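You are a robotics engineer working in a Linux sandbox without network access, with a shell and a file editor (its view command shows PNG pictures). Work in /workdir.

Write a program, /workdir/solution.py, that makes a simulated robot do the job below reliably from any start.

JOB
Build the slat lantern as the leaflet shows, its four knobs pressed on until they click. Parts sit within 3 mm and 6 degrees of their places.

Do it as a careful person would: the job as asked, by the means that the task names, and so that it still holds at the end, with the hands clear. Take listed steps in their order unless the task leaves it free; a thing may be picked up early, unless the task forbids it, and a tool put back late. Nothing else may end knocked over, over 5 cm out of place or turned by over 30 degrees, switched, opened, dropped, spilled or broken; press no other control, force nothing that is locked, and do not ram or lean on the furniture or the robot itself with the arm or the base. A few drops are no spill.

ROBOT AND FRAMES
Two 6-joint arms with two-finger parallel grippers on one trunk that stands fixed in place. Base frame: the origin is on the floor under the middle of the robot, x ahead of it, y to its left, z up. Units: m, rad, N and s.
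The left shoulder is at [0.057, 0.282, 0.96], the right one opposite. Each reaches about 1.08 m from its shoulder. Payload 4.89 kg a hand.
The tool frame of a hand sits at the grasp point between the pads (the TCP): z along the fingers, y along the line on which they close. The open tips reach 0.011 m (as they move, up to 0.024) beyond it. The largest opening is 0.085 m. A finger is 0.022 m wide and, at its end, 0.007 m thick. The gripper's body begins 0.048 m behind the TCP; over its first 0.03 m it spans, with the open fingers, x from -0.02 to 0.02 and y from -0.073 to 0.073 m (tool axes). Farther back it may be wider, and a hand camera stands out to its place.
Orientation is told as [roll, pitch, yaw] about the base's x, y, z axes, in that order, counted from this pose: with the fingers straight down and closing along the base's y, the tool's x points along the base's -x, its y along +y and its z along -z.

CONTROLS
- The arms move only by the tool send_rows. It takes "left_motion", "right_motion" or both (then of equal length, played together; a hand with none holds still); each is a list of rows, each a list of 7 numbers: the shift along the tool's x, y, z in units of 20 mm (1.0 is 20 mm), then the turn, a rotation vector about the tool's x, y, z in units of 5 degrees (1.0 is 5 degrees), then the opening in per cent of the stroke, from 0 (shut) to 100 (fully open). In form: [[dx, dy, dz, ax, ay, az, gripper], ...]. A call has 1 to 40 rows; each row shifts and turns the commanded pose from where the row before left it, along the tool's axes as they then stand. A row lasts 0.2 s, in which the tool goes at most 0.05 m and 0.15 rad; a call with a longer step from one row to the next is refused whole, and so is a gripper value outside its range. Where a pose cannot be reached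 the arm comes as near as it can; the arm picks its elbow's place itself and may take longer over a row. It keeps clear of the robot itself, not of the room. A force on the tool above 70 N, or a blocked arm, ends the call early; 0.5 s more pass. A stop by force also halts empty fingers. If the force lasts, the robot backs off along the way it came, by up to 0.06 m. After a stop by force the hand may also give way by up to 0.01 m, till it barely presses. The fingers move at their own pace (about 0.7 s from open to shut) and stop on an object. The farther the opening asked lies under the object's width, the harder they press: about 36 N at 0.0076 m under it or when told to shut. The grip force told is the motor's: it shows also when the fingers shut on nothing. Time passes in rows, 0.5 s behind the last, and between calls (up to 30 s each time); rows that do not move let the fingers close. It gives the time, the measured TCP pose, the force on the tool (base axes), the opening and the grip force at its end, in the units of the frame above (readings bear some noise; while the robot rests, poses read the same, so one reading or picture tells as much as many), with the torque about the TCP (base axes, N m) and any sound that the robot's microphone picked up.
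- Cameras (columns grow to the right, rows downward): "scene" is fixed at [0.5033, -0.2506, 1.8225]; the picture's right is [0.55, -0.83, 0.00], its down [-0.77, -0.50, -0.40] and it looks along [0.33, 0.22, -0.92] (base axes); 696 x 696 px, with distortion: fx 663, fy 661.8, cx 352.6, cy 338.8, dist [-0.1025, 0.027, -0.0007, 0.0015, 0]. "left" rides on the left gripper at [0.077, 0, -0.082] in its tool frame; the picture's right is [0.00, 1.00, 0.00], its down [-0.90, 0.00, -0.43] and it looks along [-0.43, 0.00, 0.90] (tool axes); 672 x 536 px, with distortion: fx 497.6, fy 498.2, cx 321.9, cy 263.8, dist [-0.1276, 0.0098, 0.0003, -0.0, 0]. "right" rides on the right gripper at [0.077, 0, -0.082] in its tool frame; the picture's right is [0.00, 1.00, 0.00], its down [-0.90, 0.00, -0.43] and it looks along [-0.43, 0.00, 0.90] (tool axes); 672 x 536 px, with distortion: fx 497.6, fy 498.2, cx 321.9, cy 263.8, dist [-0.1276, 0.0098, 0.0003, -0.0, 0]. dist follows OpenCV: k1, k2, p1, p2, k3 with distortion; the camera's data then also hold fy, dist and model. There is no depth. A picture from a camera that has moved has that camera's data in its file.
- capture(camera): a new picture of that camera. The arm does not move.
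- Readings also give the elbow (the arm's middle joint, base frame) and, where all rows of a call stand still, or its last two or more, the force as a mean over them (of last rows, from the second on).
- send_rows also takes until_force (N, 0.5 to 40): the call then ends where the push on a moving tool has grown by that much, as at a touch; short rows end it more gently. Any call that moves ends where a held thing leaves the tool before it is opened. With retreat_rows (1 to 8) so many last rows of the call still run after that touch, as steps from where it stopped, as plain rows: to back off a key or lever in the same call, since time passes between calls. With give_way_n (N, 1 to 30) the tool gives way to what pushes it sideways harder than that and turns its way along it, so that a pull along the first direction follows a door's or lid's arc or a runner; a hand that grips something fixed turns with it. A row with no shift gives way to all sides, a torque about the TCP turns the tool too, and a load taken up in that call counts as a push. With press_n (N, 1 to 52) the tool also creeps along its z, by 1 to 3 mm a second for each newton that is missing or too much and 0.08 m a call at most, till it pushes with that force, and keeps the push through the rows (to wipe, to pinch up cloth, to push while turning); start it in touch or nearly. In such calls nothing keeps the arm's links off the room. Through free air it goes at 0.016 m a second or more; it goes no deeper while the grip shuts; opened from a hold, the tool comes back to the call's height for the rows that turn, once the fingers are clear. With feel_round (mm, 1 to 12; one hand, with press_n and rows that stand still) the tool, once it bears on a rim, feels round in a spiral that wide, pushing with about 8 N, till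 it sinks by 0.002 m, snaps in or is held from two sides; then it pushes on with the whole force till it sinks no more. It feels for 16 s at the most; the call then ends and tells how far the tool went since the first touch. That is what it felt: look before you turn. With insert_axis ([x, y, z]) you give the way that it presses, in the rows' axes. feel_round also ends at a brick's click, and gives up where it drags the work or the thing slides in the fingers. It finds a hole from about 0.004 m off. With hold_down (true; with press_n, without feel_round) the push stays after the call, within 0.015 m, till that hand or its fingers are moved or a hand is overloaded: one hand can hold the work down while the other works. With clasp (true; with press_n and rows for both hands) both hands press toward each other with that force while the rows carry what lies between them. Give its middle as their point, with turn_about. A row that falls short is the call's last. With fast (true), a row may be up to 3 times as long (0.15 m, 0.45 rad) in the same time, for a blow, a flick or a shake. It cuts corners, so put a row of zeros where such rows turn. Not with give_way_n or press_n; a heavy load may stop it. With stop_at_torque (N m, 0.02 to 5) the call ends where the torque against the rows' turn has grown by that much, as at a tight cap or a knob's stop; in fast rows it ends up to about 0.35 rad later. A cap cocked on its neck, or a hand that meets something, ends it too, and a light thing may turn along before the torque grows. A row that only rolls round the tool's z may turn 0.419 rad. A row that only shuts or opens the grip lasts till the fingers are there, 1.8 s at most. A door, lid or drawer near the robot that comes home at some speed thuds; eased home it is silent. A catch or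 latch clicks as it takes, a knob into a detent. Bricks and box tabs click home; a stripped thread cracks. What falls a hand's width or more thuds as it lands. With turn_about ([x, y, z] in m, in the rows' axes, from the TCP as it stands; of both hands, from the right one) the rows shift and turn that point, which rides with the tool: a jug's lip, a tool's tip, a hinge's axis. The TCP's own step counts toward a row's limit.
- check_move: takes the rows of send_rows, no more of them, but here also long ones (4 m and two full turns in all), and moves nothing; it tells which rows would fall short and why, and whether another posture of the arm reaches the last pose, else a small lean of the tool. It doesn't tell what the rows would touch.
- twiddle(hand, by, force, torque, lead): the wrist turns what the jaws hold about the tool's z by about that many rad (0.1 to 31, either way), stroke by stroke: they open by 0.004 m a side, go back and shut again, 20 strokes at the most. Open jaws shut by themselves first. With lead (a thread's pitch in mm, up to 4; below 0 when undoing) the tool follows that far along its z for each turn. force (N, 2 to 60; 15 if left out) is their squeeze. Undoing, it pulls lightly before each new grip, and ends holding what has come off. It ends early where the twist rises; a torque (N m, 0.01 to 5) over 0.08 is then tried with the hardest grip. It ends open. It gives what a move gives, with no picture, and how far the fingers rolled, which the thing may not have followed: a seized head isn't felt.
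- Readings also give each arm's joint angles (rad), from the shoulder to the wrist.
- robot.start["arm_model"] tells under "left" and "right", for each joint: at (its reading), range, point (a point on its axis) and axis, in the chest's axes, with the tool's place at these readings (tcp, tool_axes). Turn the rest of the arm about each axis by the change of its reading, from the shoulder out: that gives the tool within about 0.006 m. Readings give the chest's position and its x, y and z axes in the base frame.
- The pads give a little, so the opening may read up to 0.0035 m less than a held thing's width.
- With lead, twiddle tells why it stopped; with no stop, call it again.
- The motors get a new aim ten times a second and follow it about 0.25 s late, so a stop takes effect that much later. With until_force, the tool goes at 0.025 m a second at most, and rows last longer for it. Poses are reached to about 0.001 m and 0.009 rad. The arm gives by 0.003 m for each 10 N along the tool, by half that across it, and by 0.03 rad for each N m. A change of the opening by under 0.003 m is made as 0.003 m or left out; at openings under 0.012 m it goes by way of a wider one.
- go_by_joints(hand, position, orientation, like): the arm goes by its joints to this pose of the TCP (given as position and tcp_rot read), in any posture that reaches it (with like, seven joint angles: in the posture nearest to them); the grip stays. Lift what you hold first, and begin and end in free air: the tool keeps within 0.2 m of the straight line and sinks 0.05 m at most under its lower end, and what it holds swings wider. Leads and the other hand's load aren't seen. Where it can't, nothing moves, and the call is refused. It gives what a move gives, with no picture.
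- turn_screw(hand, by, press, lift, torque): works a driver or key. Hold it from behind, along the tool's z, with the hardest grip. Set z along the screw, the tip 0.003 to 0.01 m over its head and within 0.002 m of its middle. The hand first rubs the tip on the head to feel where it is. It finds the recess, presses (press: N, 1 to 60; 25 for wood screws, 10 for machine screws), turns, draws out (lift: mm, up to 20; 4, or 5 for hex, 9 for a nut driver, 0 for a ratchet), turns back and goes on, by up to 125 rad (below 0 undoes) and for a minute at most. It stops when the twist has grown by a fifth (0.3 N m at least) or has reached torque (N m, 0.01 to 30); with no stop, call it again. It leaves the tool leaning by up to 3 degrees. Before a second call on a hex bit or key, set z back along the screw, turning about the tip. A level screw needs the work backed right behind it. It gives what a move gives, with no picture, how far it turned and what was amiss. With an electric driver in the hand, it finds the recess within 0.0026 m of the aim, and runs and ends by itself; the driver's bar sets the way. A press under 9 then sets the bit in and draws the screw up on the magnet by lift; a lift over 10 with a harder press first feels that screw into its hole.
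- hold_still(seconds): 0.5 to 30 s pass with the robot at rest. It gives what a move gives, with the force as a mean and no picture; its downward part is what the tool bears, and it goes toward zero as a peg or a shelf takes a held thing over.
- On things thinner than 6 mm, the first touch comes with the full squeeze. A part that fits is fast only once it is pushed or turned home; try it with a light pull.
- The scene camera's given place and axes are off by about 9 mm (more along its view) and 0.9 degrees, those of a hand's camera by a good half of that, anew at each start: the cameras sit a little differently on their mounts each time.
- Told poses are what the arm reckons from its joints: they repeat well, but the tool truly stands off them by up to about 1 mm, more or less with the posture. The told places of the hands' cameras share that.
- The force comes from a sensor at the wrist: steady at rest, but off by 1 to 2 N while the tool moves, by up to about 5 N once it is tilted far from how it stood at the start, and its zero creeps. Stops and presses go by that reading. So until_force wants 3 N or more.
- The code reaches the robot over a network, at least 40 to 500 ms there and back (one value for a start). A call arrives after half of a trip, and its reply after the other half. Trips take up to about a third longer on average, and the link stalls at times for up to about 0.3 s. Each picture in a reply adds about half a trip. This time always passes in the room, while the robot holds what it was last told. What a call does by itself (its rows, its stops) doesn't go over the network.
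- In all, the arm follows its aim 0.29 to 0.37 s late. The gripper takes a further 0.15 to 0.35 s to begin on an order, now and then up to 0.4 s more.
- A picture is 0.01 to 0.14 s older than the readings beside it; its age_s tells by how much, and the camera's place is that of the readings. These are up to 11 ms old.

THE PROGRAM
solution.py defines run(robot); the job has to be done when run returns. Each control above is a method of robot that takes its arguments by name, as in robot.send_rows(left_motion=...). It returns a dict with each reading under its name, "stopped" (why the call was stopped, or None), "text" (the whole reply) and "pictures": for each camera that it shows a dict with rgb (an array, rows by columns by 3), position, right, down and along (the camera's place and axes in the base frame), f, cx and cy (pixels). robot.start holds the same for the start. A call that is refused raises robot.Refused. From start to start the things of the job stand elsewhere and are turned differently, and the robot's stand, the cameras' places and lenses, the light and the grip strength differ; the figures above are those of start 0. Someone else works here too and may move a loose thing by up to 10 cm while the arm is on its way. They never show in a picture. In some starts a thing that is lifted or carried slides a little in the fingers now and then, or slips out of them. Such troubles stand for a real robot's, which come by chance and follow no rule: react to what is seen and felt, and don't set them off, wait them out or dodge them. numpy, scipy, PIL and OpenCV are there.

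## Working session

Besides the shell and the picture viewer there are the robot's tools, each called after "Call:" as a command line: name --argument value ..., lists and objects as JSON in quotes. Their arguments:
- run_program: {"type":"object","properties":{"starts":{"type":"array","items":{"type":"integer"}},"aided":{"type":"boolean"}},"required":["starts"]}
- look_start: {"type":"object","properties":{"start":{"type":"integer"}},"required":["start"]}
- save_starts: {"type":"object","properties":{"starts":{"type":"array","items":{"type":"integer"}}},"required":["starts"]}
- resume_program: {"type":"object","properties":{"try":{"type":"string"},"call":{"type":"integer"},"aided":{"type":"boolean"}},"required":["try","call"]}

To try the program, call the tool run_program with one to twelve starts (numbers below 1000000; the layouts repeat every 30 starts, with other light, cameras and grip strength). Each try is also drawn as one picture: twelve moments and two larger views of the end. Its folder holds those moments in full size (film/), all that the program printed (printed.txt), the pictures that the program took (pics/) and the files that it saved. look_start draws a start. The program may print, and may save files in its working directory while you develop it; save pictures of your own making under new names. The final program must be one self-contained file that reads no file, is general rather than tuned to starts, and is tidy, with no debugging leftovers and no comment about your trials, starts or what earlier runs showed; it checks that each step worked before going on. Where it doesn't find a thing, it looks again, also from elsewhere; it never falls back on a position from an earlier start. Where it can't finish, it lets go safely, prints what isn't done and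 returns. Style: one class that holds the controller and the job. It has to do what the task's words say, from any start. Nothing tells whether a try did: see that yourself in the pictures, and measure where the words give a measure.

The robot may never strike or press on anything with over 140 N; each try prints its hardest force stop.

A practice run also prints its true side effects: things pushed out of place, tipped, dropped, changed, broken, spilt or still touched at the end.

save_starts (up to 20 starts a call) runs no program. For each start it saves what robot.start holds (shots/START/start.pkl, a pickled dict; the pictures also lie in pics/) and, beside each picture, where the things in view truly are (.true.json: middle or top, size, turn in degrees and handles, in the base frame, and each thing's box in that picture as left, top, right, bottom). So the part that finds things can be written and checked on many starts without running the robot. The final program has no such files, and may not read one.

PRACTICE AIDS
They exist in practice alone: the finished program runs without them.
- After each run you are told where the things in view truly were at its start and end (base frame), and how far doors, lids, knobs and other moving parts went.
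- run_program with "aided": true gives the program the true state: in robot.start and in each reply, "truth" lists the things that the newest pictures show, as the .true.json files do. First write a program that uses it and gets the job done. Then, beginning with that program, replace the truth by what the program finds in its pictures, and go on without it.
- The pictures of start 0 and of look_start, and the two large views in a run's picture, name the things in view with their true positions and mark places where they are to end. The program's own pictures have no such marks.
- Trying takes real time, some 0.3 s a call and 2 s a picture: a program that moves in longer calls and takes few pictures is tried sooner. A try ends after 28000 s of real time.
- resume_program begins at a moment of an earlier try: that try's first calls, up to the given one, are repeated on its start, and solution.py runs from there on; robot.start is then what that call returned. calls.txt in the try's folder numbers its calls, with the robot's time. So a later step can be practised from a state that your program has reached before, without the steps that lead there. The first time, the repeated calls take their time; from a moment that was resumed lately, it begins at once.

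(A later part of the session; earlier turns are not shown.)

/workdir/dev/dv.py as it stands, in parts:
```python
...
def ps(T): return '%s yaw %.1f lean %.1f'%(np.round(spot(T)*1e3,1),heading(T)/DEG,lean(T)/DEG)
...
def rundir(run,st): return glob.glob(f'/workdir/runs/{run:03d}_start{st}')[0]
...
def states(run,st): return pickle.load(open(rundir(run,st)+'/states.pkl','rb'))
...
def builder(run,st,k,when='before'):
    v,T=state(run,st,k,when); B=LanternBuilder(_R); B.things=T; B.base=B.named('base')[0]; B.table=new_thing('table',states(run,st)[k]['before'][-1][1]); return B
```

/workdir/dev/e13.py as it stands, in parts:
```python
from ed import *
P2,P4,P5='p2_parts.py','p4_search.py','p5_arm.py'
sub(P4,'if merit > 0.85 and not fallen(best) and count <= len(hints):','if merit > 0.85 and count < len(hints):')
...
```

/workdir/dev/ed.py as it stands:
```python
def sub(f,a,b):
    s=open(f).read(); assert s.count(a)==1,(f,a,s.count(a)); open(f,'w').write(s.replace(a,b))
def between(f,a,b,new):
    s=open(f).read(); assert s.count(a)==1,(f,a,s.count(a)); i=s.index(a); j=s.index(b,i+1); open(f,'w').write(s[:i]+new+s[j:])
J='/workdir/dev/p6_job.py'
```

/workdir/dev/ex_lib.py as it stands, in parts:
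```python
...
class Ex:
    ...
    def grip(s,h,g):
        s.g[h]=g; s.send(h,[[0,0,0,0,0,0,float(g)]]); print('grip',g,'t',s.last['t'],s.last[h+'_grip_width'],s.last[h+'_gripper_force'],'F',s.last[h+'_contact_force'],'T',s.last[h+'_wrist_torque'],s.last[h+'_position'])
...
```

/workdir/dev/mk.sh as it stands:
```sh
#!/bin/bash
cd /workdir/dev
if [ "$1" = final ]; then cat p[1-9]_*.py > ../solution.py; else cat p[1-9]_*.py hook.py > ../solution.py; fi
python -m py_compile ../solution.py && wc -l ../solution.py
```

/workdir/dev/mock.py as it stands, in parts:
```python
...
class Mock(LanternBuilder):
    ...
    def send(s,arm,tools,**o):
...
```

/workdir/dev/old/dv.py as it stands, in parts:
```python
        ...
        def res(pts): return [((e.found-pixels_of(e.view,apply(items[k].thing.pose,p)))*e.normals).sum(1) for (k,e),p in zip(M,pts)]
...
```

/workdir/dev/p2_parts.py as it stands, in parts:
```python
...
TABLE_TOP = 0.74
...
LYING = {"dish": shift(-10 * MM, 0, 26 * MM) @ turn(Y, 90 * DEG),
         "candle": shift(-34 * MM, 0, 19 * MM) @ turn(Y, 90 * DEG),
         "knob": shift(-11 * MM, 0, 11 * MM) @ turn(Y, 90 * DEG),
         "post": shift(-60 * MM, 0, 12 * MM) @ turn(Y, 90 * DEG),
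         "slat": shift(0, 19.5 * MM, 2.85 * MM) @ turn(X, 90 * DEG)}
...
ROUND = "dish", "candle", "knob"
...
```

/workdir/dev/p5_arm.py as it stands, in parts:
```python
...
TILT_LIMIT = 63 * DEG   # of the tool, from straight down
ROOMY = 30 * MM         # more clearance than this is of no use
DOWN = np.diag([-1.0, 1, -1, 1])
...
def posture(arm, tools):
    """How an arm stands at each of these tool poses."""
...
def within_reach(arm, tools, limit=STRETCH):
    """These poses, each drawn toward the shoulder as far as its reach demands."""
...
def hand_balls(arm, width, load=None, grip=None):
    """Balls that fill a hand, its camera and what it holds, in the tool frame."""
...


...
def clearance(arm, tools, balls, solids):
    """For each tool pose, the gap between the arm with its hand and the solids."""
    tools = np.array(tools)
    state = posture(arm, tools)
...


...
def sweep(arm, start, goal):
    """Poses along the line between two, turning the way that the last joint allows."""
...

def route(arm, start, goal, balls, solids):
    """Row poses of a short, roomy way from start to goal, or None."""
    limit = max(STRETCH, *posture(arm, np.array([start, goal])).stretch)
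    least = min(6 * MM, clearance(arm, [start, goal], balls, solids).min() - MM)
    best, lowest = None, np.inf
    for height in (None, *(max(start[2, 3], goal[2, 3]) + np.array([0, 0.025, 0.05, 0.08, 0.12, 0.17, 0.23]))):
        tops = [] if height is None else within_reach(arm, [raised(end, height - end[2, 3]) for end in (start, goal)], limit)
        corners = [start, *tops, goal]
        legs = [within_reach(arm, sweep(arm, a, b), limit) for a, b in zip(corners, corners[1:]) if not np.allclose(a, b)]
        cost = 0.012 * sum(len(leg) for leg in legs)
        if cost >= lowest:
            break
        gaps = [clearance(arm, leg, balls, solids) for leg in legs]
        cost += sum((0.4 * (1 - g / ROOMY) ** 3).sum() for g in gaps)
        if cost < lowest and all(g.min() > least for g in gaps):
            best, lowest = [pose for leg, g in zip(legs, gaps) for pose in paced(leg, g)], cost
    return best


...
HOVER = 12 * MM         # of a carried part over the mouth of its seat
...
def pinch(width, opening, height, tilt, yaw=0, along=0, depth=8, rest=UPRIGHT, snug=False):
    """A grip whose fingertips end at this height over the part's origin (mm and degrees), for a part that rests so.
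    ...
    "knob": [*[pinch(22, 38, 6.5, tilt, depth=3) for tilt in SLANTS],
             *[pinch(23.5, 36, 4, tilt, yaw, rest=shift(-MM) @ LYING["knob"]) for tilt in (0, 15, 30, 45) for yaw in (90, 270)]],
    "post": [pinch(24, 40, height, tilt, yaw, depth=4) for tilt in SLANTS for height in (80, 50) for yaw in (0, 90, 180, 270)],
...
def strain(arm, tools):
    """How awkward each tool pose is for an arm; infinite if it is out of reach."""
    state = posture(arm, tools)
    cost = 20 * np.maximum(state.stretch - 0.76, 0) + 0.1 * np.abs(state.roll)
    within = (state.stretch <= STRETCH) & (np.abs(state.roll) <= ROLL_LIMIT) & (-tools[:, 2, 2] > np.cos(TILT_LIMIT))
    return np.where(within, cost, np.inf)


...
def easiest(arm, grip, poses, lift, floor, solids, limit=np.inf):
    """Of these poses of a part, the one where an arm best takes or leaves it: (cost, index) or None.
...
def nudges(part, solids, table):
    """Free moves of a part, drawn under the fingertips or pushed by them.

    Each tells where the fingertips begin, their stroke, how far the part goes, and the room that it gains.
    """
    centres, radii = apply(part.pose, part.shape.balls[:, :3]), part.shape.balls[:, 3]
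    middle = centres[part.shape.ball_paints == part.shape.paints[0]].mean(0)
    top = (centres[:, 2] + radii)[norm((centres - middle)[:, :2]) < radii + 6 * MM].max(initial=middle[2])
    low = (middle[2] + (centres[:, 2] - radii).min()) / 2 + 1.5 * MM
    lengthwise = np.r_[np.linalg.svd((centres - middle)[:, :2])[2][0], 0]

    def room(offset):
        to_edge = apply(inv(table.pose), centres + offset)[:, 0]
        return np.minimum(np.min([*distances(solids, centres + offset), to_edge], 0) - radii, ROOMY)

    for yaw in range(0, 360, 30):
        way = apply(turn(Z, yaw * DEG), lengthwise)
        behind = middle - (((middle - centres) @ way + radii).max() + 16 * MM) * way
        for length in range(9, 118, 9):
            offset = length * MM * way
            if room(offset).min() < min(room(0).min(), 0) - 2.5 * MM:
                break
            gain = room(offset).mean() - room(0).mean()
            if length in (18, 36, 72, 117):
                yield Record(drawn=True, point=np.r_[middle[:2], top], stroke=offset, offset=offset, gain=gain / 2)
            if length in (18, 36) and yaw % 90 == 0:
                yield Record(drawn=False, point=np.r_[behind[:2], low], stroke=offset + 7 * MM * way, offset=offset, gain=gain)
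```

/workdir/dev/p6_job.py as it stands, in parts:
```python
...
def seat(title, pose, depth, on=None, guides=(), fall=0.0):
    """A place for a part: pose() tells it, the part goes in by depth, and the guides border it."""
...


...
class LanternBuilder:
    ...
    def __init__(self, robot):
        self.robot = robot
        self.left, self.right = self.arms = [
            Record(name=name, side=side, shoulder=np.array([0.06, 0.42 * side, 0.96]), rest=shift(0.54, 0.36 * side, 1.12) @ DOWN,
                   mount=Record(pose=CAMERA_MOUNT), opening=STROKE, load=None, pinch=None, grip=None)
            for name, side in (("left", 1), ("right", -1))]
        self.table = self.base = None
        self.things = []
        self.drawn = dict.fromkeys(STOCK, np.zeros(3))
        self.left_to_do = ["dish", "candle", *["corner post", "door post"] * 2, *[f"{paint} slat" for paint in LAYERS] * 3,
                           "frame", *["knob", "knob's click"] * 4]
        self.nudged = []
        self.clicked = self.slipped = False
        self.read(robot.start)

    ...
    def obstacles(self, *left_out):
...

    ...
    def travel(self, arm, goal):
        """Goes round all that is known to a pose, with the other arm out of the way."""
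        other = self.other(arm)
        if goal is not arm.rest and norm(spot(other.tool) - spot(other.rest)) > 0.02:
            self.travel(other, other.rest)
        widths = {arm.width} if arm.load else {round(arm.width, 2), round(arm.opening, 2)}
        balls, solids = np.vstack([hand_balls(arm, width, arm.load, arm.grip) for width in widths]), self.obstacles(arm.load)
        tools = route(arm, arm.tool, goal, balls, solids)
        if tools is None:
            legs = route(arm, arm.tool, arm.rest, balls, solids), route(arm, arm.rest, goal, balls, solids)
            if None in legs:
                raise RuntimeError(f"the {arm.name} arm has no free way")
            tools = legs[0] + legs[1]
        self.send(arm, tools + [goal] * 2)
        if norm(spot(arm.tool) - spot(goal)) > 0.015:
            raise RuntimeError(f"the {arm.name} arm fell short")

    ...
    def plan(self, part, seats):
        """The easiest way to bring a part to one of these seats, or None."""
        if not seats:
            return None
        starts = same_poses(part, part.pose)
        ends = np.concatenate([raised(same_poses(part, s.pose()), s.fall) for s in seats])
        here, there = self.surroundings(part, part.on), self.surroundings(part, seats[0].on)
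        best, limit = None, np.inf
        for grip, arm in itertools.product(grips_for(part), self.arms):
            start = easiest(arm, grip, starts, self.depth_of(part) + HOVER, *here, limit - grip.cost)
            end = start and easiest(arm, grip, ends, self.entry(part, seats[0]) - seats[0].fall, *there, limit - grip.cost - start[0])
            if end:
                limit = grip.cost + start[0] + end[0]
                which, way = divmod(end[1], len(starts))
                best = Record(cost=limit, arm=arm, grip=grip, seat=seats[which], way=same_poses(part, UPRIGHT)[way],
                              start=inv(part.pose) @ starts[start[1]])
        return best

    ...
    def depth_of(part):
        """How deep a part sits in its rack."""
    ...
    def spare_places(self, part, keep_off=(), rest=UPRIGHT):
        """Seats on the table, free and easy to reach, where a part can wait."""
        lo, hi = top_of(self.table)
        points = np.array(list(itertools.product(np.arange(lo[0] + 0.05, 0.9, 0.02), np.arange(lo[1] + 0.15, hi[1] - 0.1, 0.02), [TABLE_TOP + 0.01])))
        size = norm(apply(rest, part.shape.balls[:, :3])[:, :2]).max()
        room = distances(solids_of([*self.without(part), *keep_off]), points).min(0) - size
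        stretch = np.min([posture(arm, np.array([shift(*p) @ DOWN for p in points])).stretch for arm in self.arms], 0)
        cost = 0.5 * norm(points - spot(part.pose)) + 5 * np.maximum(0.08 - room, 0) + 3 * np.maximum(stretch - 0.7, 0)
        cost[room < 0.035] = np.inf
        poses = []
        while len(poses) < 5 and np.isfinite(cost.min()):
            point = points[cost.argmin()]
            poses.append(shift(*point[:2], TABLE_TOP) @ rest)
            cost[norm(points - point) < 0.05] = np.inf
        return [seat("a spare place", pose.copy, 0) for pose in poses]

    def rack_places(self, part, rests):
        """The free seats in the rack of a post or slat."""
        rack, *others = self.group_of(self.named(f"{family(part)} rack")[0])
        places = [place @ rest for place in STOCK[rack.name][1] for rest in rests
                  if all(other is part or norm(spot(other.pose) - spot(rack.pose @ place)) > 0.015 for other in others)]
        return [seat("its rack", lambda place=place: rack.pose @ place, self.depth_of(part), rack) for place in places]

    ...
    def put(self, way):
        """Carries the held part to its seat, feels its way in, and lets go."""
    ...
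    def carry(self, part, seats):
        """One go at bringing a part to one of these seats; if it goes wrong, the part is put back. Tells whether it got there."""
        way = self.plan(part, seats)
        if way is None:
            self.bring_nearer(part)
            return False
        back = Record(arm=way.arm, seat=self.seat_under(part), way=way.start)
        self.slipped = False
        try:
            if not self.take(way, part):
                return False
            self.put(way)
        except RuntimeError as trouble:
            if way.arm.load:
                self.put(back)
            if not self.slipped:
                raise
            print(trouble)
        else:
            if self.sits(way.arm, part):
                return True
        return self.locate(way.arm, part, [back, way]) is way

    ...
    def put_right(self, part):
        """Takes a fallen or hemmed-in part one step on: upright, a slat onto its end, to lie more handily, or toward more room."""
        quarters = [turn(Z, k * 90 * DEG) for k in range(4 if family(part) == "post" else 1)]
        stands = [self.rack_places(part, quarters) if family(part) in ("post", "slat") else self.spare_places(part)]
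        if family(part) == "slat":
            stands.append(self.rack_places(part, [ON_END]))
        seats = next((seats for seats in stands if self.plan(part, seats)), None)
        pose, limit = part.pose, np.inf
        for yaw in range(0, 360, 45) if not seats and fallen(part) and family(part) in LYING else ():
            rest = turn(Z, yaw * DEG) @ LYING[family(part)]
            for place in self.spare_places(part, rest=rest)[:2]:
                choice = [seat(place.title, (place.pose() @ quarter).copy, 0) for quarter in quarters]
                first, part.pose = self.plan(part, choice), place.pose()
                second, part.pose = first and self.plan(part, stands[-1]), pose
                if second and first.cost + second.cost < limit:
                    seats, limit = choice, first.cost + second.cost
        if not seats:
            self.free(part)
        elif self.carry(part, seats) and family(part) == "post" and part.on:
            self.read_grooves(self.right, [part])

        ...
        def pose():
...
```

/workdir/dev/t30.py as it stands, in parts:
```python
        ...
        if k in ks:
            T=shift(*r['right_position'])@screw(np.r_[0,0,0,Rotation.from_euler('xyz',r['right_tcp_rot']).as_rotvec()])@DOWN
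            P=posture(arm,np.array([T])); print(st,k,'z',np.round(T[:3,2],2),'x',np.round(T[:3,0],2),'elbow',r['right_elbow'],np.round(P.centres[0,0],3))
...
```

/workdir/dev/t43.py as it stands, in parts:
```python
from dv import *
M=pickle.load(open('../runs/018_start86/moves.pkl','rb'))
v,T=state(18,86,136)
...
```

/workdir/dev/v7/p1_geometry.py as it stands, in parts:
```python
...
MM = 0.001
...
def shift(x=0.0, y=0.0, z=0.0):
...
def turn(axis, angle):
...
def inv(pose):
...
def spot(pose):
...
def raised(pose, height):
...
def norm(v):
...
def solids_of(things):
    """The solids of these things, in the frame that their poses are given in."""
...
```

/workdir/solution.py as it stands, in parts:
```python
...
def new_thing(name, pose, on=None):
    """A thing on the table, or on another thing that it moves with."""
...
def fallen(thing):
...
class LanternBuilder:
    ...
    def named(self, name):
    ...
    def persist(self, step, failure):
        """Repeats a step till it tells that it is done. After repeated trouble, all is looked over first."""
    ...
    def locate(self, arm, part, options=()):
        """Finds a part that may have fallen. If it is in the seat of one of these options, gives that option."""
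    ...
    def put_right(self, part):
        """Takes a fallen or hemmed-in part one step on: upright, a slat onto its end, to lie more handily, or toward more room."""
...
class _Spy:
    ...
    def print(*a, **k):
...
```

```bash
cd /workdir/dev; cat > e15.py <<'EOF'
from ed import *
between(J,'        stretch = np.min([posture(arm, np.array([shift(*p) @ DOWN','    def rack_places','''        costs = [0.5 * norm(points - spot(part.pose)) + 5 * np.maximum(0.08 - room, 0) + np.where(room < 0.035, np.inf, 0)
                 + 3 * np.maximum(posture(arm, np.array([shift(*point) @ DOWN for point in points])).stretch - 0.7, 0)
                 for arm in self.arms]
        poses = []
        for cost in costs * 4:
            if np.isfinite(cost.min()):
                point = points[cost.argmin()]
                poses.append(shift(*point[:2], TABLE_TOP) @ rest)
                cost[norm(points - point) < 0.05] = np.inf
        return [seat("a spare place", pose.copy, 0) for pose in poses]

''')
sub(J,'"""Seats on the table, free and easy to reach, where a part can wait."""','"""Free seats on the table where a part can wait: easy ones for the left and the right arm in turn."""')
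sub(J,'self.spare_places(part, rest=rest)[:2]','self.spare_places(part, rest=rest)[:4]')
sub(J,'''        self.nudged = []
''','''        self.nudged, self.missed = [], []
''')
sub(J,'''            start = easiest(arm, grip, starts, self.depth_of(part) + HOVER''','''            if any(old.grip is grip and old.arm is arm and norm(old.point - spot(part.pose)) < 4 * MM for old in self.missed):
                continue
            start = easiest(arm, grip, starts, self.depth_of(part) + HOVER''')
sub(J,'''start=inv(part.pose) @ starts[start[1]])''','''start=inv(part.pose) @ starts[start[1]], point=spot(part.pose))''')
sub(J,'''            if way.arm.load:
                self.put(back)
            if not self.slipped:
                raise
''','''            if way.arm.load:
                self.put(back)
            elif not self.slipped:
                self.missed += [way] if not part.on else []
                raise
''')
EOF
python e15.py; OMP_NUM_THREADS=1 python t57.py; for s in 84 86 89 93 95; do grep -B1 -n "PRINT looking for the \(dish\|knob\|yellow\|teal\)" ../runs/019_start$s/trace.txt | grep -A1 "^[0-9]*-[0-9]* t" | cut -c1-100 | head -0; awk '$1+0>0{n=$1} /PRINT looking for the (dish|knob|yellow|teal)/{printf "%s:%s ", n, $5} END{print ""}' ../runs/019_start$s/trace.txt; done; head -5 ../runs/019_start84/calls.txt; grep -c . ../runs/019_start84/calls.txt
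```

```text
== 93 190 teal slat [861.4  94.3 741.8] yaw -14.4 lean 90.0
  carry teal slat a spare place 0.0 left 0.039 0 0
  carry teal slat its rack 1.0 left 0.039 40 50
  carry teal slat its rack 1.0 left 0.006 60 30
   3s OK
== 93 225 teal slat [893.7  58.7 742.8] yaw -14.2 lean 90.0
  nudge True left [-5. 17.  0.] True 1.1 10
  carry teal slat a spare place 0.0 left 0.039 0 0
  carry teal slat its rack 1.0 left 0.039 40 50
  carry teal slat its rack 1.0 left 0.006 60 30
   8s OK
== 89 190 yellow slat [748.9 124.2 740. ] yaw -37.7 lean 62.6
  slide slat rack [0.   0.07 0.  ]
  carry yellow slat its rack 1.3 left 0.006 51 40
   13s OK
== 86 200 knob [1008.1    5.8  750.5] yaw -168.6 lean 90.0
  nudge True left [-111.   38.    0.] True 2.6 40
  carry knob a spare place 0.2 left 0.0235 30 15
  carry knob a spare place 0.8 left 0.022 60 30
   14s OK
== 84 14 dish [ 984.7 -267.4  766. ] yaw 166.2 lean 90.0
  carry dish a spare place 2.1 right 0.052000000000000005 33 60
   0s OK
== 84 14 dish [ 975. -265.  760.] yaw 166.2 lean 0.0
  carry dish a spare place 1.2 right 0.052000000000000005 40 52
  carry dish a spare place 0.9 right 0.052000000000000005 61 30
   6s OK
== 95 192 knob [ 718.2 -277.   777. ] yaw 85.9 lean 90.0
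  carry knob a spare place 1.7 right 0.022 30 60
   0s OK
46:dish 84:dish 110:dish 136:dish 
110:dish 344:yellow 353:yellow 512:teal 685:knob 
72:dish 603:yellow 622:yellow 642:yellow 662:yellow 682:yellow 702:yellow 722:yellow 742:yellow 762:yellow 782:yellow 802:yellow 822:yellow 842:yellow 862:yellow 
75:dish 542:teal 725:teal 744:teal 764:teal 784:teal 804:teal 824:teal 844:teal 864:teal 884:teal 904:teal 924:teal 944:teal 
471:teal 730:knob 755:knob 781:knob 807:knob 
1 2.3 s send_rows
2 4.7 s send_rows
3 4.7 s capture
4 7.7 s send_rows
5 7.8 s capture
156
```

```bash
cd /workdir/dev; cat > e16.py <<'EOF'
from ed import *
sub(J,'''            if way.arm.load:
                self.put(back)
            elif not self.slipped:
                self.missed += [way] if not part.on else []
                raise
''','''            if way.arm.load:
                self.put(back)
                if not self.slipped:
                    self.locate(way.arm, part, [back])
            elif not (self.slipped or part.on):
                self.missed.append(way)
            if not self.slipped:
                raise
''')
EOF
python e16.py; cat > res.py <<'EOF'
# res.py run:st:call:name ... -> appends a resume scenario to solution.py
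from dv import *
import base64
D=[]
for a in sys.argv[1:]:
    run,st,call,name=a.split(':'); run,st,call=int(run),int(st),int(call); S=states(run,st)
    s=next(s for s in S if s['n']>call); mv=[m for m in pickle.load(open(rundir(run,st)+'/moves.pkl','rb')) if m[0]<=call][-1]
    D.append(dict(at=np.r_[mv[5]['left_position'],mv[5]['right_position']].tolist(),snap=[(n,P.tolist(),i) for n,P,i in s['before']],cam=s['cam'],name=name.replace('_',' '),mounts={c:[x for x in S if x['cam']==c][-1]['mount'].tolist() for c in('left','right')}))
open('../solution.py','a').write('''

SNAPS = %r
def scenario(b, spy):
    d = min(SNAPS, key=lambda d: norm(np.r_[spot(b.left.tool), spot(b.right.tool)] - d["at"]))
    T = [new_thing(n, np.array(P)) for n, P, _ in d["snap"]]
    for t, (n, P, i) in zip(T, d["snap"]): t.on = T[i] if i is not None else None
    b.table = T.pop(); b.things = T; b.base = b.named("base")[0]
    for a in b.arms: a.mount.pose = np.array(d["mounts"][a.name]); a.opening = a.width
    arm = getattr(b, d["cam"])
    part = min([t for t in T if t.name == d["name"] and not t.on], key=lambda t: norm((spot(t.pose) - spot(arm.tool))[:2]))
    def build():
        b.locate(arm, part)
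        b.persist(lambda: b.put_right(part) if fallen(part) else True, "no luck")
        print("UPRIGHT", part.name, np.round(spot(part.pose) * 1e3)); b.left_to_do = []
    b.build = build
''' % D)
EOF
./mk.sh && python res.py 19:84:46:dish 19:86:685:knob 19:89:603:yellow_slat 19:93:725:teal_slat 19:95:730:knob && python -m py_compile ../solution.py
```

```text
2217 ../solution.py
```

Call:
resume_program --try "019_start84" --call 46

```text
start 84: the program ran to its end; ended at 153 s after 36 calls; force stops 0; side effects: none; picture: runs/020_start84/film.png
truly, at the start (base frame, m): lantern base middle [0.768, -0.028, 0.754], turned 5.0 degrees; candle dish middle [0.967, -0.263, 0.75], turned 70.0 degrees; pillar candle middle [0.811, -0.369, 0.775], turned 79.0 degrees; corner post middle [0.898, -0.182, 0.83], turned -91.0 degrees; corner post middle [0.774, -0.179, 0.83], turned -1.0 degrees; door post middle [0.96, -0.183, 0.83], turned -91.0 degrees; door post middle [0.836, -0.18, 0.83], turned 89.0 degrees; red slat middle [0.875, 0.148, 0.765], turned -94.0 degrees; red slat middle [0.752, 0.156, 0.765], turned -94.0 degrees; red slat middle [0.968, 0.142, 0.765], turned -94.0 degrees; yellow slat middle [0.814, 0.152, 0.765], turned -94.0 degrees; yellow slat middle [0.999, 0.14, 0.765], turned -94.0 degrees; yellow slat middle [0.906, 0.146, 0.765], turned -94.0 degrees; teal slat middle [0.783, 0.154, 0.765], turned -94.0 degrees; teal slat middle [0.937, 0.144, 0.765], turned -94.0 degrees; teal slat middle [0.844, 0.15, 0.765], turned -94.0 degrees
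truly, at the end (base frame, m): lantern base middle [0.729, -0.02, 0.754], turned 6.0 degrees; candle dish middle [0.709, -0.439, 0.75], turned 64.0 degrees; pillar candle middle [0.811, -0.369, 0.775], turned 79.0 degrees; corner post middle [0.898, -0.182, 0.83], turned -91.0 degrees; corner post middle [0.774, -0.179, 0.83], turned -1.0 degrees; door post middle [0.96, -0.183, 0.83], turned -91.0 degrees; door post middle [0.836, -0.18, 0.83], turned 89.0 degrees; red slat middle [0.875, 0.148, 0.765], turned -94.0 degrees; red slat middle [0.752, 0.156, 0.765], turned -94.0 degrees; red slat middle [0.968, 0.142, 0.765], turned -94.0 degrees; yellow slat middle [0.814, 0.152, 0.765], turned -94.0 degrees; yellow slat middle [0.999, 0.14, 0.765], turned -94.0 degrees; yellow slat middle [0.906, 0.146, 0.765], turned -94.0 degrees; teal slat middle [0.783, 0.154, 0.765], turned -94.0 degrees; teal slat middle [0.937, 0.144, 0.765], turned -94.0 degrees; teal slat middle [0.844, 0.15, 0.765], turned -94.0 degrees
t0 looking for the dish
t149 UPRIGHT dish [ 710. -439.  741.]
t149 Stopped: a move was refused: 100.11764705882352 is not a number from 0 to 100
t153 The lantern is built.
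end t153 calls 36 pics 10 cpu 19
```

Call:
resume_program --try "019_start86" --call 685

```text
start 86: the program ran to its end; ended at 1592 s after 182 calls; force stops 0; side effects: none; picture: runs/021_start86/film.png
truly, at the start (base frame, m): lantern base middle [0.842, 0.1, 0.754], turned 178.0 degrees; candle dish middle [0.694, 0.137, 0.75], turned 66.0 degrees; pillar candle middle [0.78, -0.036, 0.775], turned 13.0 degrees; corner post middle [0.834, -0.122, 0.83], turned -79.0 degrees; corner post middle [0.712, -0.147, 0.83], turned 11.0 degrees; door post middle [0.895, -0.11, 0.83], turned -79.0 degrees; door post middle [0.773, -0.135, 0.83], turned 101.0 degrees; red slat middle [0.825, 0.255, 0.765], turned -90.0 degrees; red slat middle [0.701, 0.255, 0.765], turned -90.0 degrees; red slat middle [0.918, 0.255, 0.765], turned -90.0 degrees; yellow slat middle [0.763, 0.255, 0.765], turned -90.0 degrees; yellow slat middle [0.949, 0.255, 0.765], turned -90.0 degrees; yellow slat middle [0.856, 0.255, 0.765], turned -90.0 degrees; teal slat middle [0.732, 0.255, 0.765], turned -90.0 degrees; teal slat middle [0.887, 0.255, 0.765], turned -90.0 degrees; teal slat middle [0.794, 0.255, 0.765], turned -90.0 degrees
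truly, at the end (base frame, m): lantern base middle [0.71, 0.011, 0.754], turned 178.0 degrees; candle dish middle [0.711, 0.011, 0.773], turned 58.0 degrees; pillar candle middle [0.711, 0.011, 0.803], turned 26.0 degrees; corner post middle [0.654, -0.042, 0.832], turned -2.0 degrees; corner post middle [0.764, -0.045, 0.832], turned 88.0 degrees; door post middle [0.767, 0.065, 0.832], turned -92.0 degrees; door post middle [0.657, 0.068, 0.832], turned -92.0 degrees; red slat middle [0.709, -0.044, 0.787], turned -1.0 degrees; red slat middle [0.655, 0.013, 0.787], turned -91.0 degrees; red slat middle [0.765, 0.01, 0.787], turned -92.0 degrees; yellow slat middle [0.655, 0.013, 0.826], turned -92.0 degrees; yellow slat middle [0.765, 0.01, 0.826], turned -91.0 degrees; yellow slat middle [0.709, -0.044, 0.826], turned -2.0 degrees; teal slat middle [0.709, -0.044, 0.865], turned -1.0 degrees; lantern top middle [0.71, 0.012, 0.917], turned -1.0 degrees; post knob middle [0.764, -0.045, 0.912], turned 20.0 degrees
t0 looking for the knob
t1136 looking for the knob
t1210 looking for the knob
t1268 looking for the knob
t1321 looking for the knob
t1386 looking for the knob
t1450 looking for the knob
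t1510 looking for the knob
t1524 the knob can't be taken up
t1524 the knob can't be taken up
t1561 the knob can't be taken up
t1583 CRASH ['build', 'build', 'persist', '<lambda>', 'put_right', 'free']
t1583 Stopped: the knob can't be taken up
t1592 Not done: dish, candle, corner post, door post, corner post, door post, red slat, yellow slat, teal slat, red slat, yellow slat, teal slat, red slat, yellow slat, teal slat, frame, knob, knob's click, knob, knob's click, knob, knob's click, knob, knob's click
end t1592 calls 182 pics 66 cpu 168
```

Call:
resume_program --try "019_start89" --call 603

```text
start 89: the program ran to its end; ended at 1222 s after 104 calls; force stops 0; side effects: none; picture: runs/022_start89/film.png
truly, at the start (base frame, m): lantern base middle [0.827, -0.035, 0.754], turned 35.0 degrees; candle dish middle [0.945, -0.36, 0.75], turned 67.0 degrees; pillar candle middle [0.669, -0.282, 0.775], turned 100.0 degrees; corner post middle [0.899, -0.214, 0.83], turned -93.0 degrees; corner post middle [0.775, -0.206, 0.83], turned -3.0 degrees; door post middle [0.961, -0.217, 0.83], turned -93.0 degrees; door post middle [0.837, -0.21, 0.83], turned 87.0 degrees; red slat middle [0.802, 0.183, 0.765], turned -81.0 degrees; red slat middle [0.68, 0.163, 0.765], turned -81.0 degrees; red slat middle [0.894, 0.198, 0.765], turned -81.0 degrees; yellow slat middle [0.741, 0.173, 0.765], turned -81.0 degrees; yellow slat middle [0.924, 0.203, 0.765], turned -81.0 degrees; yellow slat middle [0.833, 0.188, 0.765], turned -81.0 degrees; teal slat middle [0.71, 0.168, 0.765], turned -81.0 degrees; teal slat middle [0.863, 0.193, 0.765], turned -81.0 degrees; teal slat middle [0.771, 0.178, 0.765], turned -81.0 degrees
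truly, at the end (base frame, m): lantern base middle [0.725, -0.014, 0.754], turned 36.0 degrees; candle dish middle [0.725, -0.014, 0.773], turned 88.0 degrees; pillar candle middle [0.725, -0.014, 0.803], turned 124.0 degrees; corner post middle [0.737, 0.063, 0.832], turned -143.0 degrees; corner post middle [0.802, -0.025, 0.832], turned 126.0 degrees; door post middle [0.648, -0.002, 0.832], turned 36.0 degrees; door post middle [0.713, -0.09, 0.832], turned 36.0 degrees; red slat middle [0.769, 0.019, 0.787], turned -54.0 degrees; red slat middle [0.758, -0.058, 0.787], turned -144.0 degrees; red slat middle [0.692, 0.031, 0.787], turned 36.0 degrees; yellow slat middle [0.743, 0.241, 0.766], turned -79.0 degrees; yellow slat middle [0.692, 0.03, 0.826], turned 36.0 degrees; yellow slat middle [0.925, 0.275, 0.765], turned 100.0 degrees; teal slat middle [0.708, 0.234, 0.765], turned -80.0 degrees; teal slat middle [0.863, 0.264, 0.765], turned -81.0 degrees; teal slat middle [0.772, 0.246, 0.765], turned -80.0 degrees
t0 looking for the yellow slat
t1071 looking for the yellow slat
t1216 UPRIGHT yellow slat [925. 275. 746.]
t1222 The lantern is built.
end t1222 calls 104 pics 27 cpu 39
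```

```bash
cd /workdir/dev; sed -i 's/a.opening = a.width/a.opening = min(a.width, STROKE)/' res.py; grep "FOUND\|TAKE\|nudge/\|nudge " ../runs/021_start86/trace.txt | grep -v "travel" | sed 's/put_right.free.//' | cut -c1-125 | head -48
```

```text
     FOUND knob None 0.60/85
     FOUND knob ([1008.0, 5.3, 750.7], 'z', [-0.98, -0.17, 0.0], 'x', [-0.0, -0.0, -1.0]) 0.93/248
19 t1109 L nudge/glide rows 16 {'until_force': 4.0} p [990.7, 13.0, 786.7] F [-2.9, -2.4, -0.3] w 0.0 TOUCH {'stopped in row 
20 t1116 L nudge rows 33 {'press_n': 6.0} p [902.5, 23.4, 765.4] F [8.9, -5.6, 21.9] w 0.0  
21 t1118 L nudge/glide rows 7  p [899.4, 23.0, 819.1] F [-3.1, -2.6, -2.1] w 0.0  
     FOUND knob ([1012.1, 6.4, 750.1], 'z', [-0.95, -0.3, 0.0], 'x', [-0.0, -0.0, -1.0]) 1.00/226
40 t1181 R nudge/glide rows 16 {'until_force': 4.0} p [993.9, -5.5, 786.4] F [-1.6, -1.3, 2.3] w 0.0 TOUCH {'stopped in row 1
41 t1188 R nudge rows 33 {'press_n': 6.0} p [905.0, -20.2, 765.3] F [9.0, 1.0, 20.1] w 0.0  
42 t1190 R nudge/glide rows 7  p [902.8, -19.7, 821.6] F [-1.1, -1.7, 1.4] w 0.0  
     FOUND knob ([1015.3, 6.8, 750.6], 'z', [-0.96, -0.29, -0.0], 'x', [0.0, 0.0, -1.0]) 0.99/243
60 t1241 R nudge/glide rows 15 {'until_force': 4.0} p [996.0, -4.7, 786.4] F [-0.9, -1.1, 2.6] w 0.0 TOUCH {'stopped in row 1
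61 t1248 R nudge rows 33 {'press_n': 6.0} p [992.0, -92.7, 765.1] F [0.6, 9.8, 19.8] w 0.0  
62 t1250 R nudge/glide rows 7  p [992.2, -96.2, 823.3] F [-0.7, -0.7, 0.3] w 0.0  
     FOUND knob ([1018.8, 3.3, 751.2], 'z', [-0.95, -0.32, 0.0], 'x', [-0.0, -0.0, -1.0]) 1.00/208
80 t1298 R nudge/glide rows 13 {'until_force': 4.0} p [1008.4, -33.8, 771.2] F [-1.3, -1.1, 1.0] w 0.0  
81 t1300 R nudge/glide rows 8 {'until_force': 8.0} p [1001.3, -10.0, 771.3] F [-1.4, -1.5, 2.2] w 0.0  
82 t1302 R nudge/glide rows 7  p [1001.4, -9.5, 840.4] F [-0.9, -1.0, 0.1] w 0.0  
     FOUND knob ([1016.4, 18.0, 750.9], 'z', [-0.96, -0.27, 0.0], 'x', [-0.0, -0.0, -1.0]) 0.98/224
101 t1359 L nudge/glide rows 16 {'until_force': 4.0} p [997.7, 23.2, 786.4] F [-3.0, -2.5, -0.4] w 0.0 TOUCH {'stopped in row
102 t1367 L nudge rows 33 {'press_n': 6.0} p [912.3, 29.4, 765.2] F [11.4, -5.1, 24.5] w 0.0  
103 t1369 L nudge/glide rows 7  p [908.8, 28.4, 817.1] F [-2.5, -2.0, -2.2] w 0.0  
     FOUND knob ([1023.8, 17.8, 750.5], 'z', [-0.87, -0.49, 0.0], 'x', [-0.0, -0.0, -1.0]) 1.00/224
121 t1425 L nudge/glide rows 16 {'until_force': 4.0} p [1005.9, 19.1, 786.7] F [-2.9, -2.4, -0.7] w 0.0 TOUCH {'stopped in ro
122 t1432 L nudge rows 33 {'press_n': 6.0} p [975.5, 88.9, 765.2] F [3.1, -17.0, 27.9] w 0.0  
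123 t1434 L nudge/glide rows 7  p [975.5, 94.1, 815.4] F [-2.5, -2.9, -2.5] w 0.0  
     FOUND knob ([1026.3, 17.7, 749.9], 'z', [-0.89, -0.45, -0.0], 'x', [0.0, 0.0, -1.0]) 0.99/213
141 t1489 L nudge/glide rows 13 {'until_force': 4.0} p [995.5, 43.7, 769.8] F [-2.7, -2.7, -1.7] w 0.0  
142 t1492 L nudge/glide rows 8 {'until_force': 8.0} p [1006.9, 21.3, 769.8] F [-2.6, -2.4, -1.6] w 0.0  
143 t1494 L nudge/glide rows 7  p [1007.1, 21.2, 839.3] F [-2.6, -3.0, -2.3] w 0.0  
     FOUND knob ([1034.6, 0.1, 750.2], 'z', [-0.9, -0.43, 0.0], 'x', [-0.0, -0.0, -1.0]) 0.94/250
```

Call:
resume_program --try "019_start93" --call 725

```text
start 93: the program ran to its end; ended at 1302 s after 84 calls; force stops 0; side effects: none; picture: runs/023_start93/film.png
truly, at the start (base frame, m): lantern base middle [0.928, 0.008, 0.754], turned 93.0 degrees; candle dish middle [0.995, -0.339, 0.75], turned -23.0 degrees; pillar candle middle [0.777, -0.399, 0.775], turned 38.0 degrees; corner post middle [0.85, -0.157, 0.83], turned -84.0 degrees; corner post middle [0.727, -0.17, 0.83], turned 6.0 degrees; door post middle [0.911, -0.15, 0.83], turned -84.0 degrees; door post middle [0.788, -0.163, 0.83], turned 96.0 degrees; red slat middle [0.808, 0.188, 0.765], turned -86.0 degrees; red slat middle [0.684, 0.178, 0.765], turned -86.0 degrees; red slat middle [0.9, 0.195, 0.765], turned -86.0 degrees; yellow slat middle [0.746, 0.183, 0.765], turned -86.0 degrees; yellow slat middle [0.931, 0.197, 0.765], turned -86.0 degrees; yellow slat middle [0.839, 0.19, 0.765], turned -86.0 degrees; teal slat middle [0.715, 0.18, 0.765], turned -86.0 degrees; teal slat middle [0.869, 0.192, 0.765], turned -86.0 degrees; teal slat middle [0.777, 0.185, 0.765], turned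 -86.0 degrees
truly, at the end (base frame, m): lantern base middle [0.727, -0.009, 0.754], turned 89.0 degrees; candle dish middle [0.727, -0.009, 0.773], turned 3.0 degrees; pillar candle middle [0.726, -0.009, 0.803], turned 68.0 degrees; corner post middle [0.671, -0.063, 0.832], turned -1.0 degrees; corner post middle [0.782, -0.065, 0.832], turned 89.0 degrees; door post middle [0.783, 0.045, 0.832], turned -91.0 degrees; door post middle [0.673, 0.047, 0.832], turned -90.0 degrees; red slat middle [0.726, -0.064, 0.787], turned -1.0 degrees; red slat middle [0.672, -0.009, 0.787], turned -91.0 degrees; red slat middle [0.782, -0.01, 0.787], turned -91.0 degrees; yellow slat middle [0.672, -0.009, 0.826], turned -91.0 degrees; yellow slat middle [0.783, -0.01, 0.826], turned -90.0 degrees; yellow slat middle [0.726, -0.064, 0.826], turned -1.0 degrees; teal slat middle [0.717, 0.18, 0.765], turned -86.0 degrees; teal slat middle [0.933, 0.197, 0.766], turned -86.0 degrees; teal slat middle [0.778, 0.185, 0.765], turned -86.0 degrees
t0 looking for the teal slat
t1297 UPRIGHT teal slat [933. 197. 746.]
t1302 The lantern is built.
end t1302 calls 84 pics 24 cpu 12
```

Call:
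resume_program --try "019_start95" --call 730

```text
start 95: the program ran to its end; ended at 1366 s after 108 calls; force stops 0; side effects: none; picture: runs/024_start95/film.png
truly, at the start (base frame, m): lantern base middle [0.863, -0.064, 0.754], turned 17.0 degrees; candle dish middle [0.794, -0.37, 0.75], turned -4.0 degrees; pillar candle middle [0.66, -0.479, 0.775], turned -86.0 degrees; corner post middle [0.846, -0.276, 0.83], turned -101.0 degrees; corner post middle [0.725, -0.252, 0.83], turned -11.0 degrees; door post middle [0.907, -0.287, 0.83], turned -101.0 degrees; door post middle [0.785, -0.264, 0.83], turned 79.0 degrees; red slat middle [0.823, 0.143, 0.765], turned -86.0 degrees; red slat middle [0.699, 0.133, 0.765], turned -86.0 degrees; red slat middle [0.916, 0.15, 0.765], turned -86.0 degrees; yellow slat middle [0.761, 0.138, 0.765], turned -86.0 degrees; yellow slat middle [0.947, 0.152, 0.765], turned -86.0 degrees; yellow slat middle [0.854, 0.145, 0.765], turned -86.0 degrees; teal slat middle [0.73, 0.135, 0.765], turned -86.0 degrees; teal slat middle [0.885, 0.147, 0.765], turned -86.0 degrees; teal slat middle [0.792, 0.14, 0.765], turned -86.0 degrees
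truly, at the end (base frame, m): lantern base middle [0.713, -0.042, 0.754], turned 17.0 degrees; candle dish middle [0.714, -0.042, 0.773], turned 12.0 degrees; pillar candle middle [0.714, -0.042, 0.803], turned -57.0 degrees; corner post middle [0.75, 0.027, 0.832], turned -163.0 degrees; corner post middle [0.782, -0.079, 0.832], turned 107.0 degrees; door post middle [0.645, -0.005, 0.832], turned 17.0 degrees; door post middle [0.676, -0.11, 0.832], turned 17.0 degrees; red slat middle [0.766, -0.026, 0.787], turned -73.0 degrees; red slat middle [0.728, -0.094, 0.787], turned -163.0 degrees; red slat middle [0.697, 0.011, 0.787], turned 17.0 degrees; yellow slat middle [0.729, -0.095, 0.826], turned -163.0 degrees; yellow slat middle [0.697, 0.011, 0.826], turned 17.0 degrees; yellow slat middle [0.765, -0.026, 0.826], turned -73.0 degrees; teal slat middle [0.729, -0.095, 0.865], turned 17.0 degrees; teal slat middle [0.698, 0.012, 0.865], turned 17.0 degrees; teal slat middle [0.766, -0.026, 0.865], turned 107.0 degrees
t0 looking for the knob
t1242 looking for the knob
t1253 the right arm has no free way
t1276 looking for the knob
t1287 the right arm has no free way
t1360 UPRIGHT knob [ 670. -408.  739.]
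t1366 The lantern is built.
end t1366 calls 108 pics 36 cpu 27
```

```bash
cd /workdir/dev; sed 's/put_right.//;s/carry.//' ../runs/024_start95/trace.txt | grep -v "travel rows\|glances" | cut -c1-150 | sed -n 1,34p
```

```text
PRINT looking for the knob
     FOUND knob ([718.9, -276.3, 776.1], 'z', [0.09, 1.0, 0.0], 'x', [0.0, 0.0, -1.0]) 0.96/80
     TAKE knob right w22 tilt 30->60 a spare place cost 1.7
8 LOOK#3 right take/take/reach_for/look
     refit knob d [0.7, 0.53, 0.11] [0.0, -0.0, 0.55] sup 0.90/70
9 t1215 R take/take/reach_for/glide rows 4  p [723.2, -232.4, 833.6] F [0.0, -1.4, -1.2] w 38.2  
10 t1216 R take/take/reach_for/glide rows 5 {'until_force': 6.0} p [722.2, -242.5, 816.3] F [-0.6, -1.5, -1.3] w 38.2  
11 LOOK#4 right take/take/reach_for/look
     refit knob d [0.07, -0.19, -0.03] [0.0, -0.0, 0.12] sup 0.90/72
12 t1219 R take/take/reach_for/glide rows 6 {'until_force': 6.0} p [721.0, -254.6, 794.4] F [-0.2, -1.4, -0.8] w 38.2  
13 LOOK#5 right take/take/reach_for/look
     refit knob d [-0.12, 0.13, -0.14] [0.0, -0.0, -0.05] sup 0.73/95 0.73/95
14 t1220 R take/take/reach_for/glide rows 2  p [721.0, -254.5, 794.4] F [-0.1, -1.9, -0.3] w 38.2  
15 t1222 R take/take/shut_on/set_opening rows 1  p [721.0, -254.5, 794.5] F [-0.3, -1.6, -0.5] w 21.2  
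16 t1223 R take/take/glide rows 4  p [721.6, -254.1, 806.9] F [0.0, -1.6, -1.0] w 21.2  
17 LOOK#6 right take/take/look
     fit_load knob d [-0.56, 0.11, 0.22] [0.04, 0.56, -0.14] sup 0.83/57
19 LOOK#7 right put/look
     fit_load knob d [0.04, 0.01, 0.16] [-0.0, -0.0, 0.09] sup 0.78/57 0.87/57 0.87/57
20 t1227 R put/steer/glide rows 2  p [720.7, -255.6, 806.8] F [-0.1, -1.4, -1.7] w 21.2  
21 t1228 R put/steer/glide rows 2  p [721.4, -255.1, 806.4] F [-0.1, -1.4, -0.9] w 21.2  
22 t1229 R put/steer/glide rows 2  p [721.6, -255.2, 805.4] F [0.0, -1.1, -1.1] w 21.2  
23 t1230 R put/steer/glide rows 2  p [720.1, -254.6, 806.3] F [-0.1, -1.7, -1.1] w 21.2  
24 t1232 R put/glide rows 4 {'until_force': 4.0} p [721.4, -255.3, 796.9] F [-0.3, -1.6, -1.1] w 21.2  
25 LOOK#8 right put/look
26 t1233 R put/steer/glide rows 2  p [721.4, -255.3, 796.9] F [-0.1, -1.6, -0.8] w 21.2  
27 t1234 R put/steer/glide rows 2  p [721.4, -255.3, 796.9] F [-0.3, -1.6, -1.0] w 21.2  
28 t1236 R put/steer/glide rows 2  p [720.5, -255.3, 797.6] F [-0.3, -1.8, -1.1] w 21.2  
29 t1237 R put/steer/glide rows 2  p [720.4, -255.3, 797.6] F [-0.3, -1.6, -0.9] w 21.2  
30 t1238 R put/lower/meets/glide rows 5 {'until_force': 4.0} p [720.6, -255.1, 794.5] F [-0.3, -1.6, -0.4] w 21.2 TOUCH {'stopped in row 5 (right hand
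31 t1240 R put/let_go/set_opening rows 1  p [720.6, -255.1, 794.6] F [-0.5, -1.7, -1.4] w 38.5  
32 t1242 R put/let_go/back_off/glide rows 7  p [723.0, -220.5, 855.1] F [-0.2, -1.8, -1.7] w 38.5  
PRINT looking for the knob
     FOUND knob ([718.5, -276.4, 776.3], 'z', [0.1, 1.0, 0.0], 'x', [0.0, 0.0, -1.0]) 0.87/57
```

```bash
cd /workdir/dev; cat > t59.py <<'EOF'
from dv import *
B=builder(24,95,5,'after'); part=[t for t in B.things if fallen(t)][0]
for a in B.arms: a.mount.pose=[s for s in states(19,95) if s['cam']==a.name][-1]['mount']
w=B.plan(part,B.spare_places(part)); arm=w.arm
start=raised(part.pose@w.start@w.grip.pose,.012); goal=raised(w.seat.pose()@w.way@w.grip.pose,.012)
print(ps(start),start[:3,2],ps(goal),goal[:3,2],posture(arm,np.array([start,goal])).roll)
balls=hand_balls(arm,.021,part,w.grip.pose); solids=B.obstacles(part)
print(clearance(arm,[start,goal],balls,solids)*1e3, route(arm,start,goal,balls,solids) is None)
for h in (0,.05,.12,.23):
    tops=within_reach(arm,[raised(e,max(start[2,3],goal[2,3])+h-e[2,3]) for e in (start,goal)]); c=[start,*tops,goal]
    print(h,[np.round(clearance(arm,within_reach(arm,sweep(arm,a,b)),balls,solids).min()*1e3,1) for a,b in zip(c,c[1:]) if not np.allclose(a,b)])
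for t in B.things:
    g=clearance(arm,[raised(start,h) for h in (0,.02,.05,.1)],balls,solids_of([t]))
    if g.min()<.02: print(t.name,g*1e3)
EOF
OMP_NUM_THREADS=1 python t59.py
```

```text
[ 721.4 -254.8  806.6] yaw -94.5 lean 30.0 [-0.04 -0.5  -0.87] [656.9 319.  773.2] yaw -135.0 lean 60.0 [ 0.61  0.61 -0.5 ] [-1.23 -0.02]
[11.55 12.  ] True
0 [np.float64(-43.2), np.float64(12.0)]
0.05 [np.float64(11.6), np.float64(-16.7), np.float64(4.7)]
0.12 [np.float64(11.6), np.float64(-10.4), np.float64(4.7)]
0.23 [np.float64(11.6), np.float64(30.0), np.float64(4.7)]
post rack [11.55 30.   30.   30.  ]
knob [-9.86 10.14 30.   30.  ]
```

```bash
cd /workdir/dev; cat > e17.py <<'EOF'
from ed import *
P5='p5_arm.py'
sub(P5,'''ROOMY = 30 * MM''','''CROSSING = 0.24         # how far a hand may go over to the other arm's side
ROOMY = 30 * MM''')
sub(P5,'''    return np.where(within, cost, np.inf)''','''    return np.where(within & (arm.side * tools[:, 1, 3] > -CROSSING), cost, np.inf)''')
sub(P5,'def route(arm, start, goal, balls, solids):','def route(arm, start, goal, balls, solids, least):')
sub(P5,'"""Row poses of a short, roomy way from start to goal, or None."""','"""Row poses of a short, roomy way from start to goal, with at least this much clearance, or None."""')
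sub(P5,'least = min(6 * MM, clearance(arm, [start, goal]','least = min(least, clearance(arm, [start, goal]')
between(J,'        tools = route(arm, arm.tool, goal, balls, solids)\n','        if norm(spot(arm.tool) - spot(goal)) > 0.015','''        for least, stops in itertools.product((6 * MM, 2 * MM), ([arm.tool, goal], [arm.tool, arm.rest, goal])):
            legs = [route(arm, a, b, balls, solids, least) for a, b in zip(stops, stops[1:])]
            if None not in legs:
                break
        else:
            raise RuntimeError(f"the {arm.name} arm has no free way")
        self.send(arm, [*itertools.chain(*legs), goal, goal])
''')
sub(P5,'''for tilt in (0, 15, 30, 45) for yaw in (90, 270)]],''','''for tilt in (0, 15, 30, 45) for yaw in (90, 270)],
             *[pinch(26, 42, 3, tilt, yaw + askew, rest=shift(-MM) @ LYING["knob"])
               for tilt in (40, 55) for yaw in range(0, 360, 90) for askew in (-28, 28)]],''')
sub(P5,'if length in (18, 36, 72, 117):','if length in (18, 36, 72, 117) and part.name not in ROUND:')
EOF
python e17.py; grep -n "route(" mock.py; OMP_NUM_THREADS=1 python t57.py | sed -n 9,30p;  OMP_NUM_THREADS=1 python t54.py
```

```text
  carry teal slat its rack 1.0 left 0.039 40 50
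  carry teal slat its rack 1.0 left 0.006 60 30
   9s OK
== 89 190 yellow slat [748.9 124.2 740. ] yaw -37.7 lean 62.6
  slide slat rack [0.   0.07 0.  ]
  carry yellow slat its rack 1.3 left 0.006 51 40
   13s OK
== 86 200 knob [1008.1    5.8  750.5] yaw -168.6 lean 90.0
  carry knob a spare place 2.3 left 0.026000000000000002 40 40
  carry knob a spare place 1.1 left 0.022 60 30
   5s OK
== 84 14 dish [ 984.7 -267.4  766. ] yaw 166.2 lean 90.0
  carry dish a spare place 2.1 right 0.052000000000000005 33 60
   0s OK
== 84 14 dish [ 975. -265.  760.] yaw 166.2 lean 0.0
  carry dish a spare place 1.2 right 0.052000000000000005 40 52
  carry dish a spare place 0.9 right 0.052000000000000005 61 30
   6s OK
== 95 192 knob [ 718.2 -277.   777. ] yaw 85.9 lean 90.0
  carry knob a spare place 1.7 right 0.022 30 60
   0s OK
knob 237 252 20.444037199020386
red slat 84 112 2.219597816467285
```

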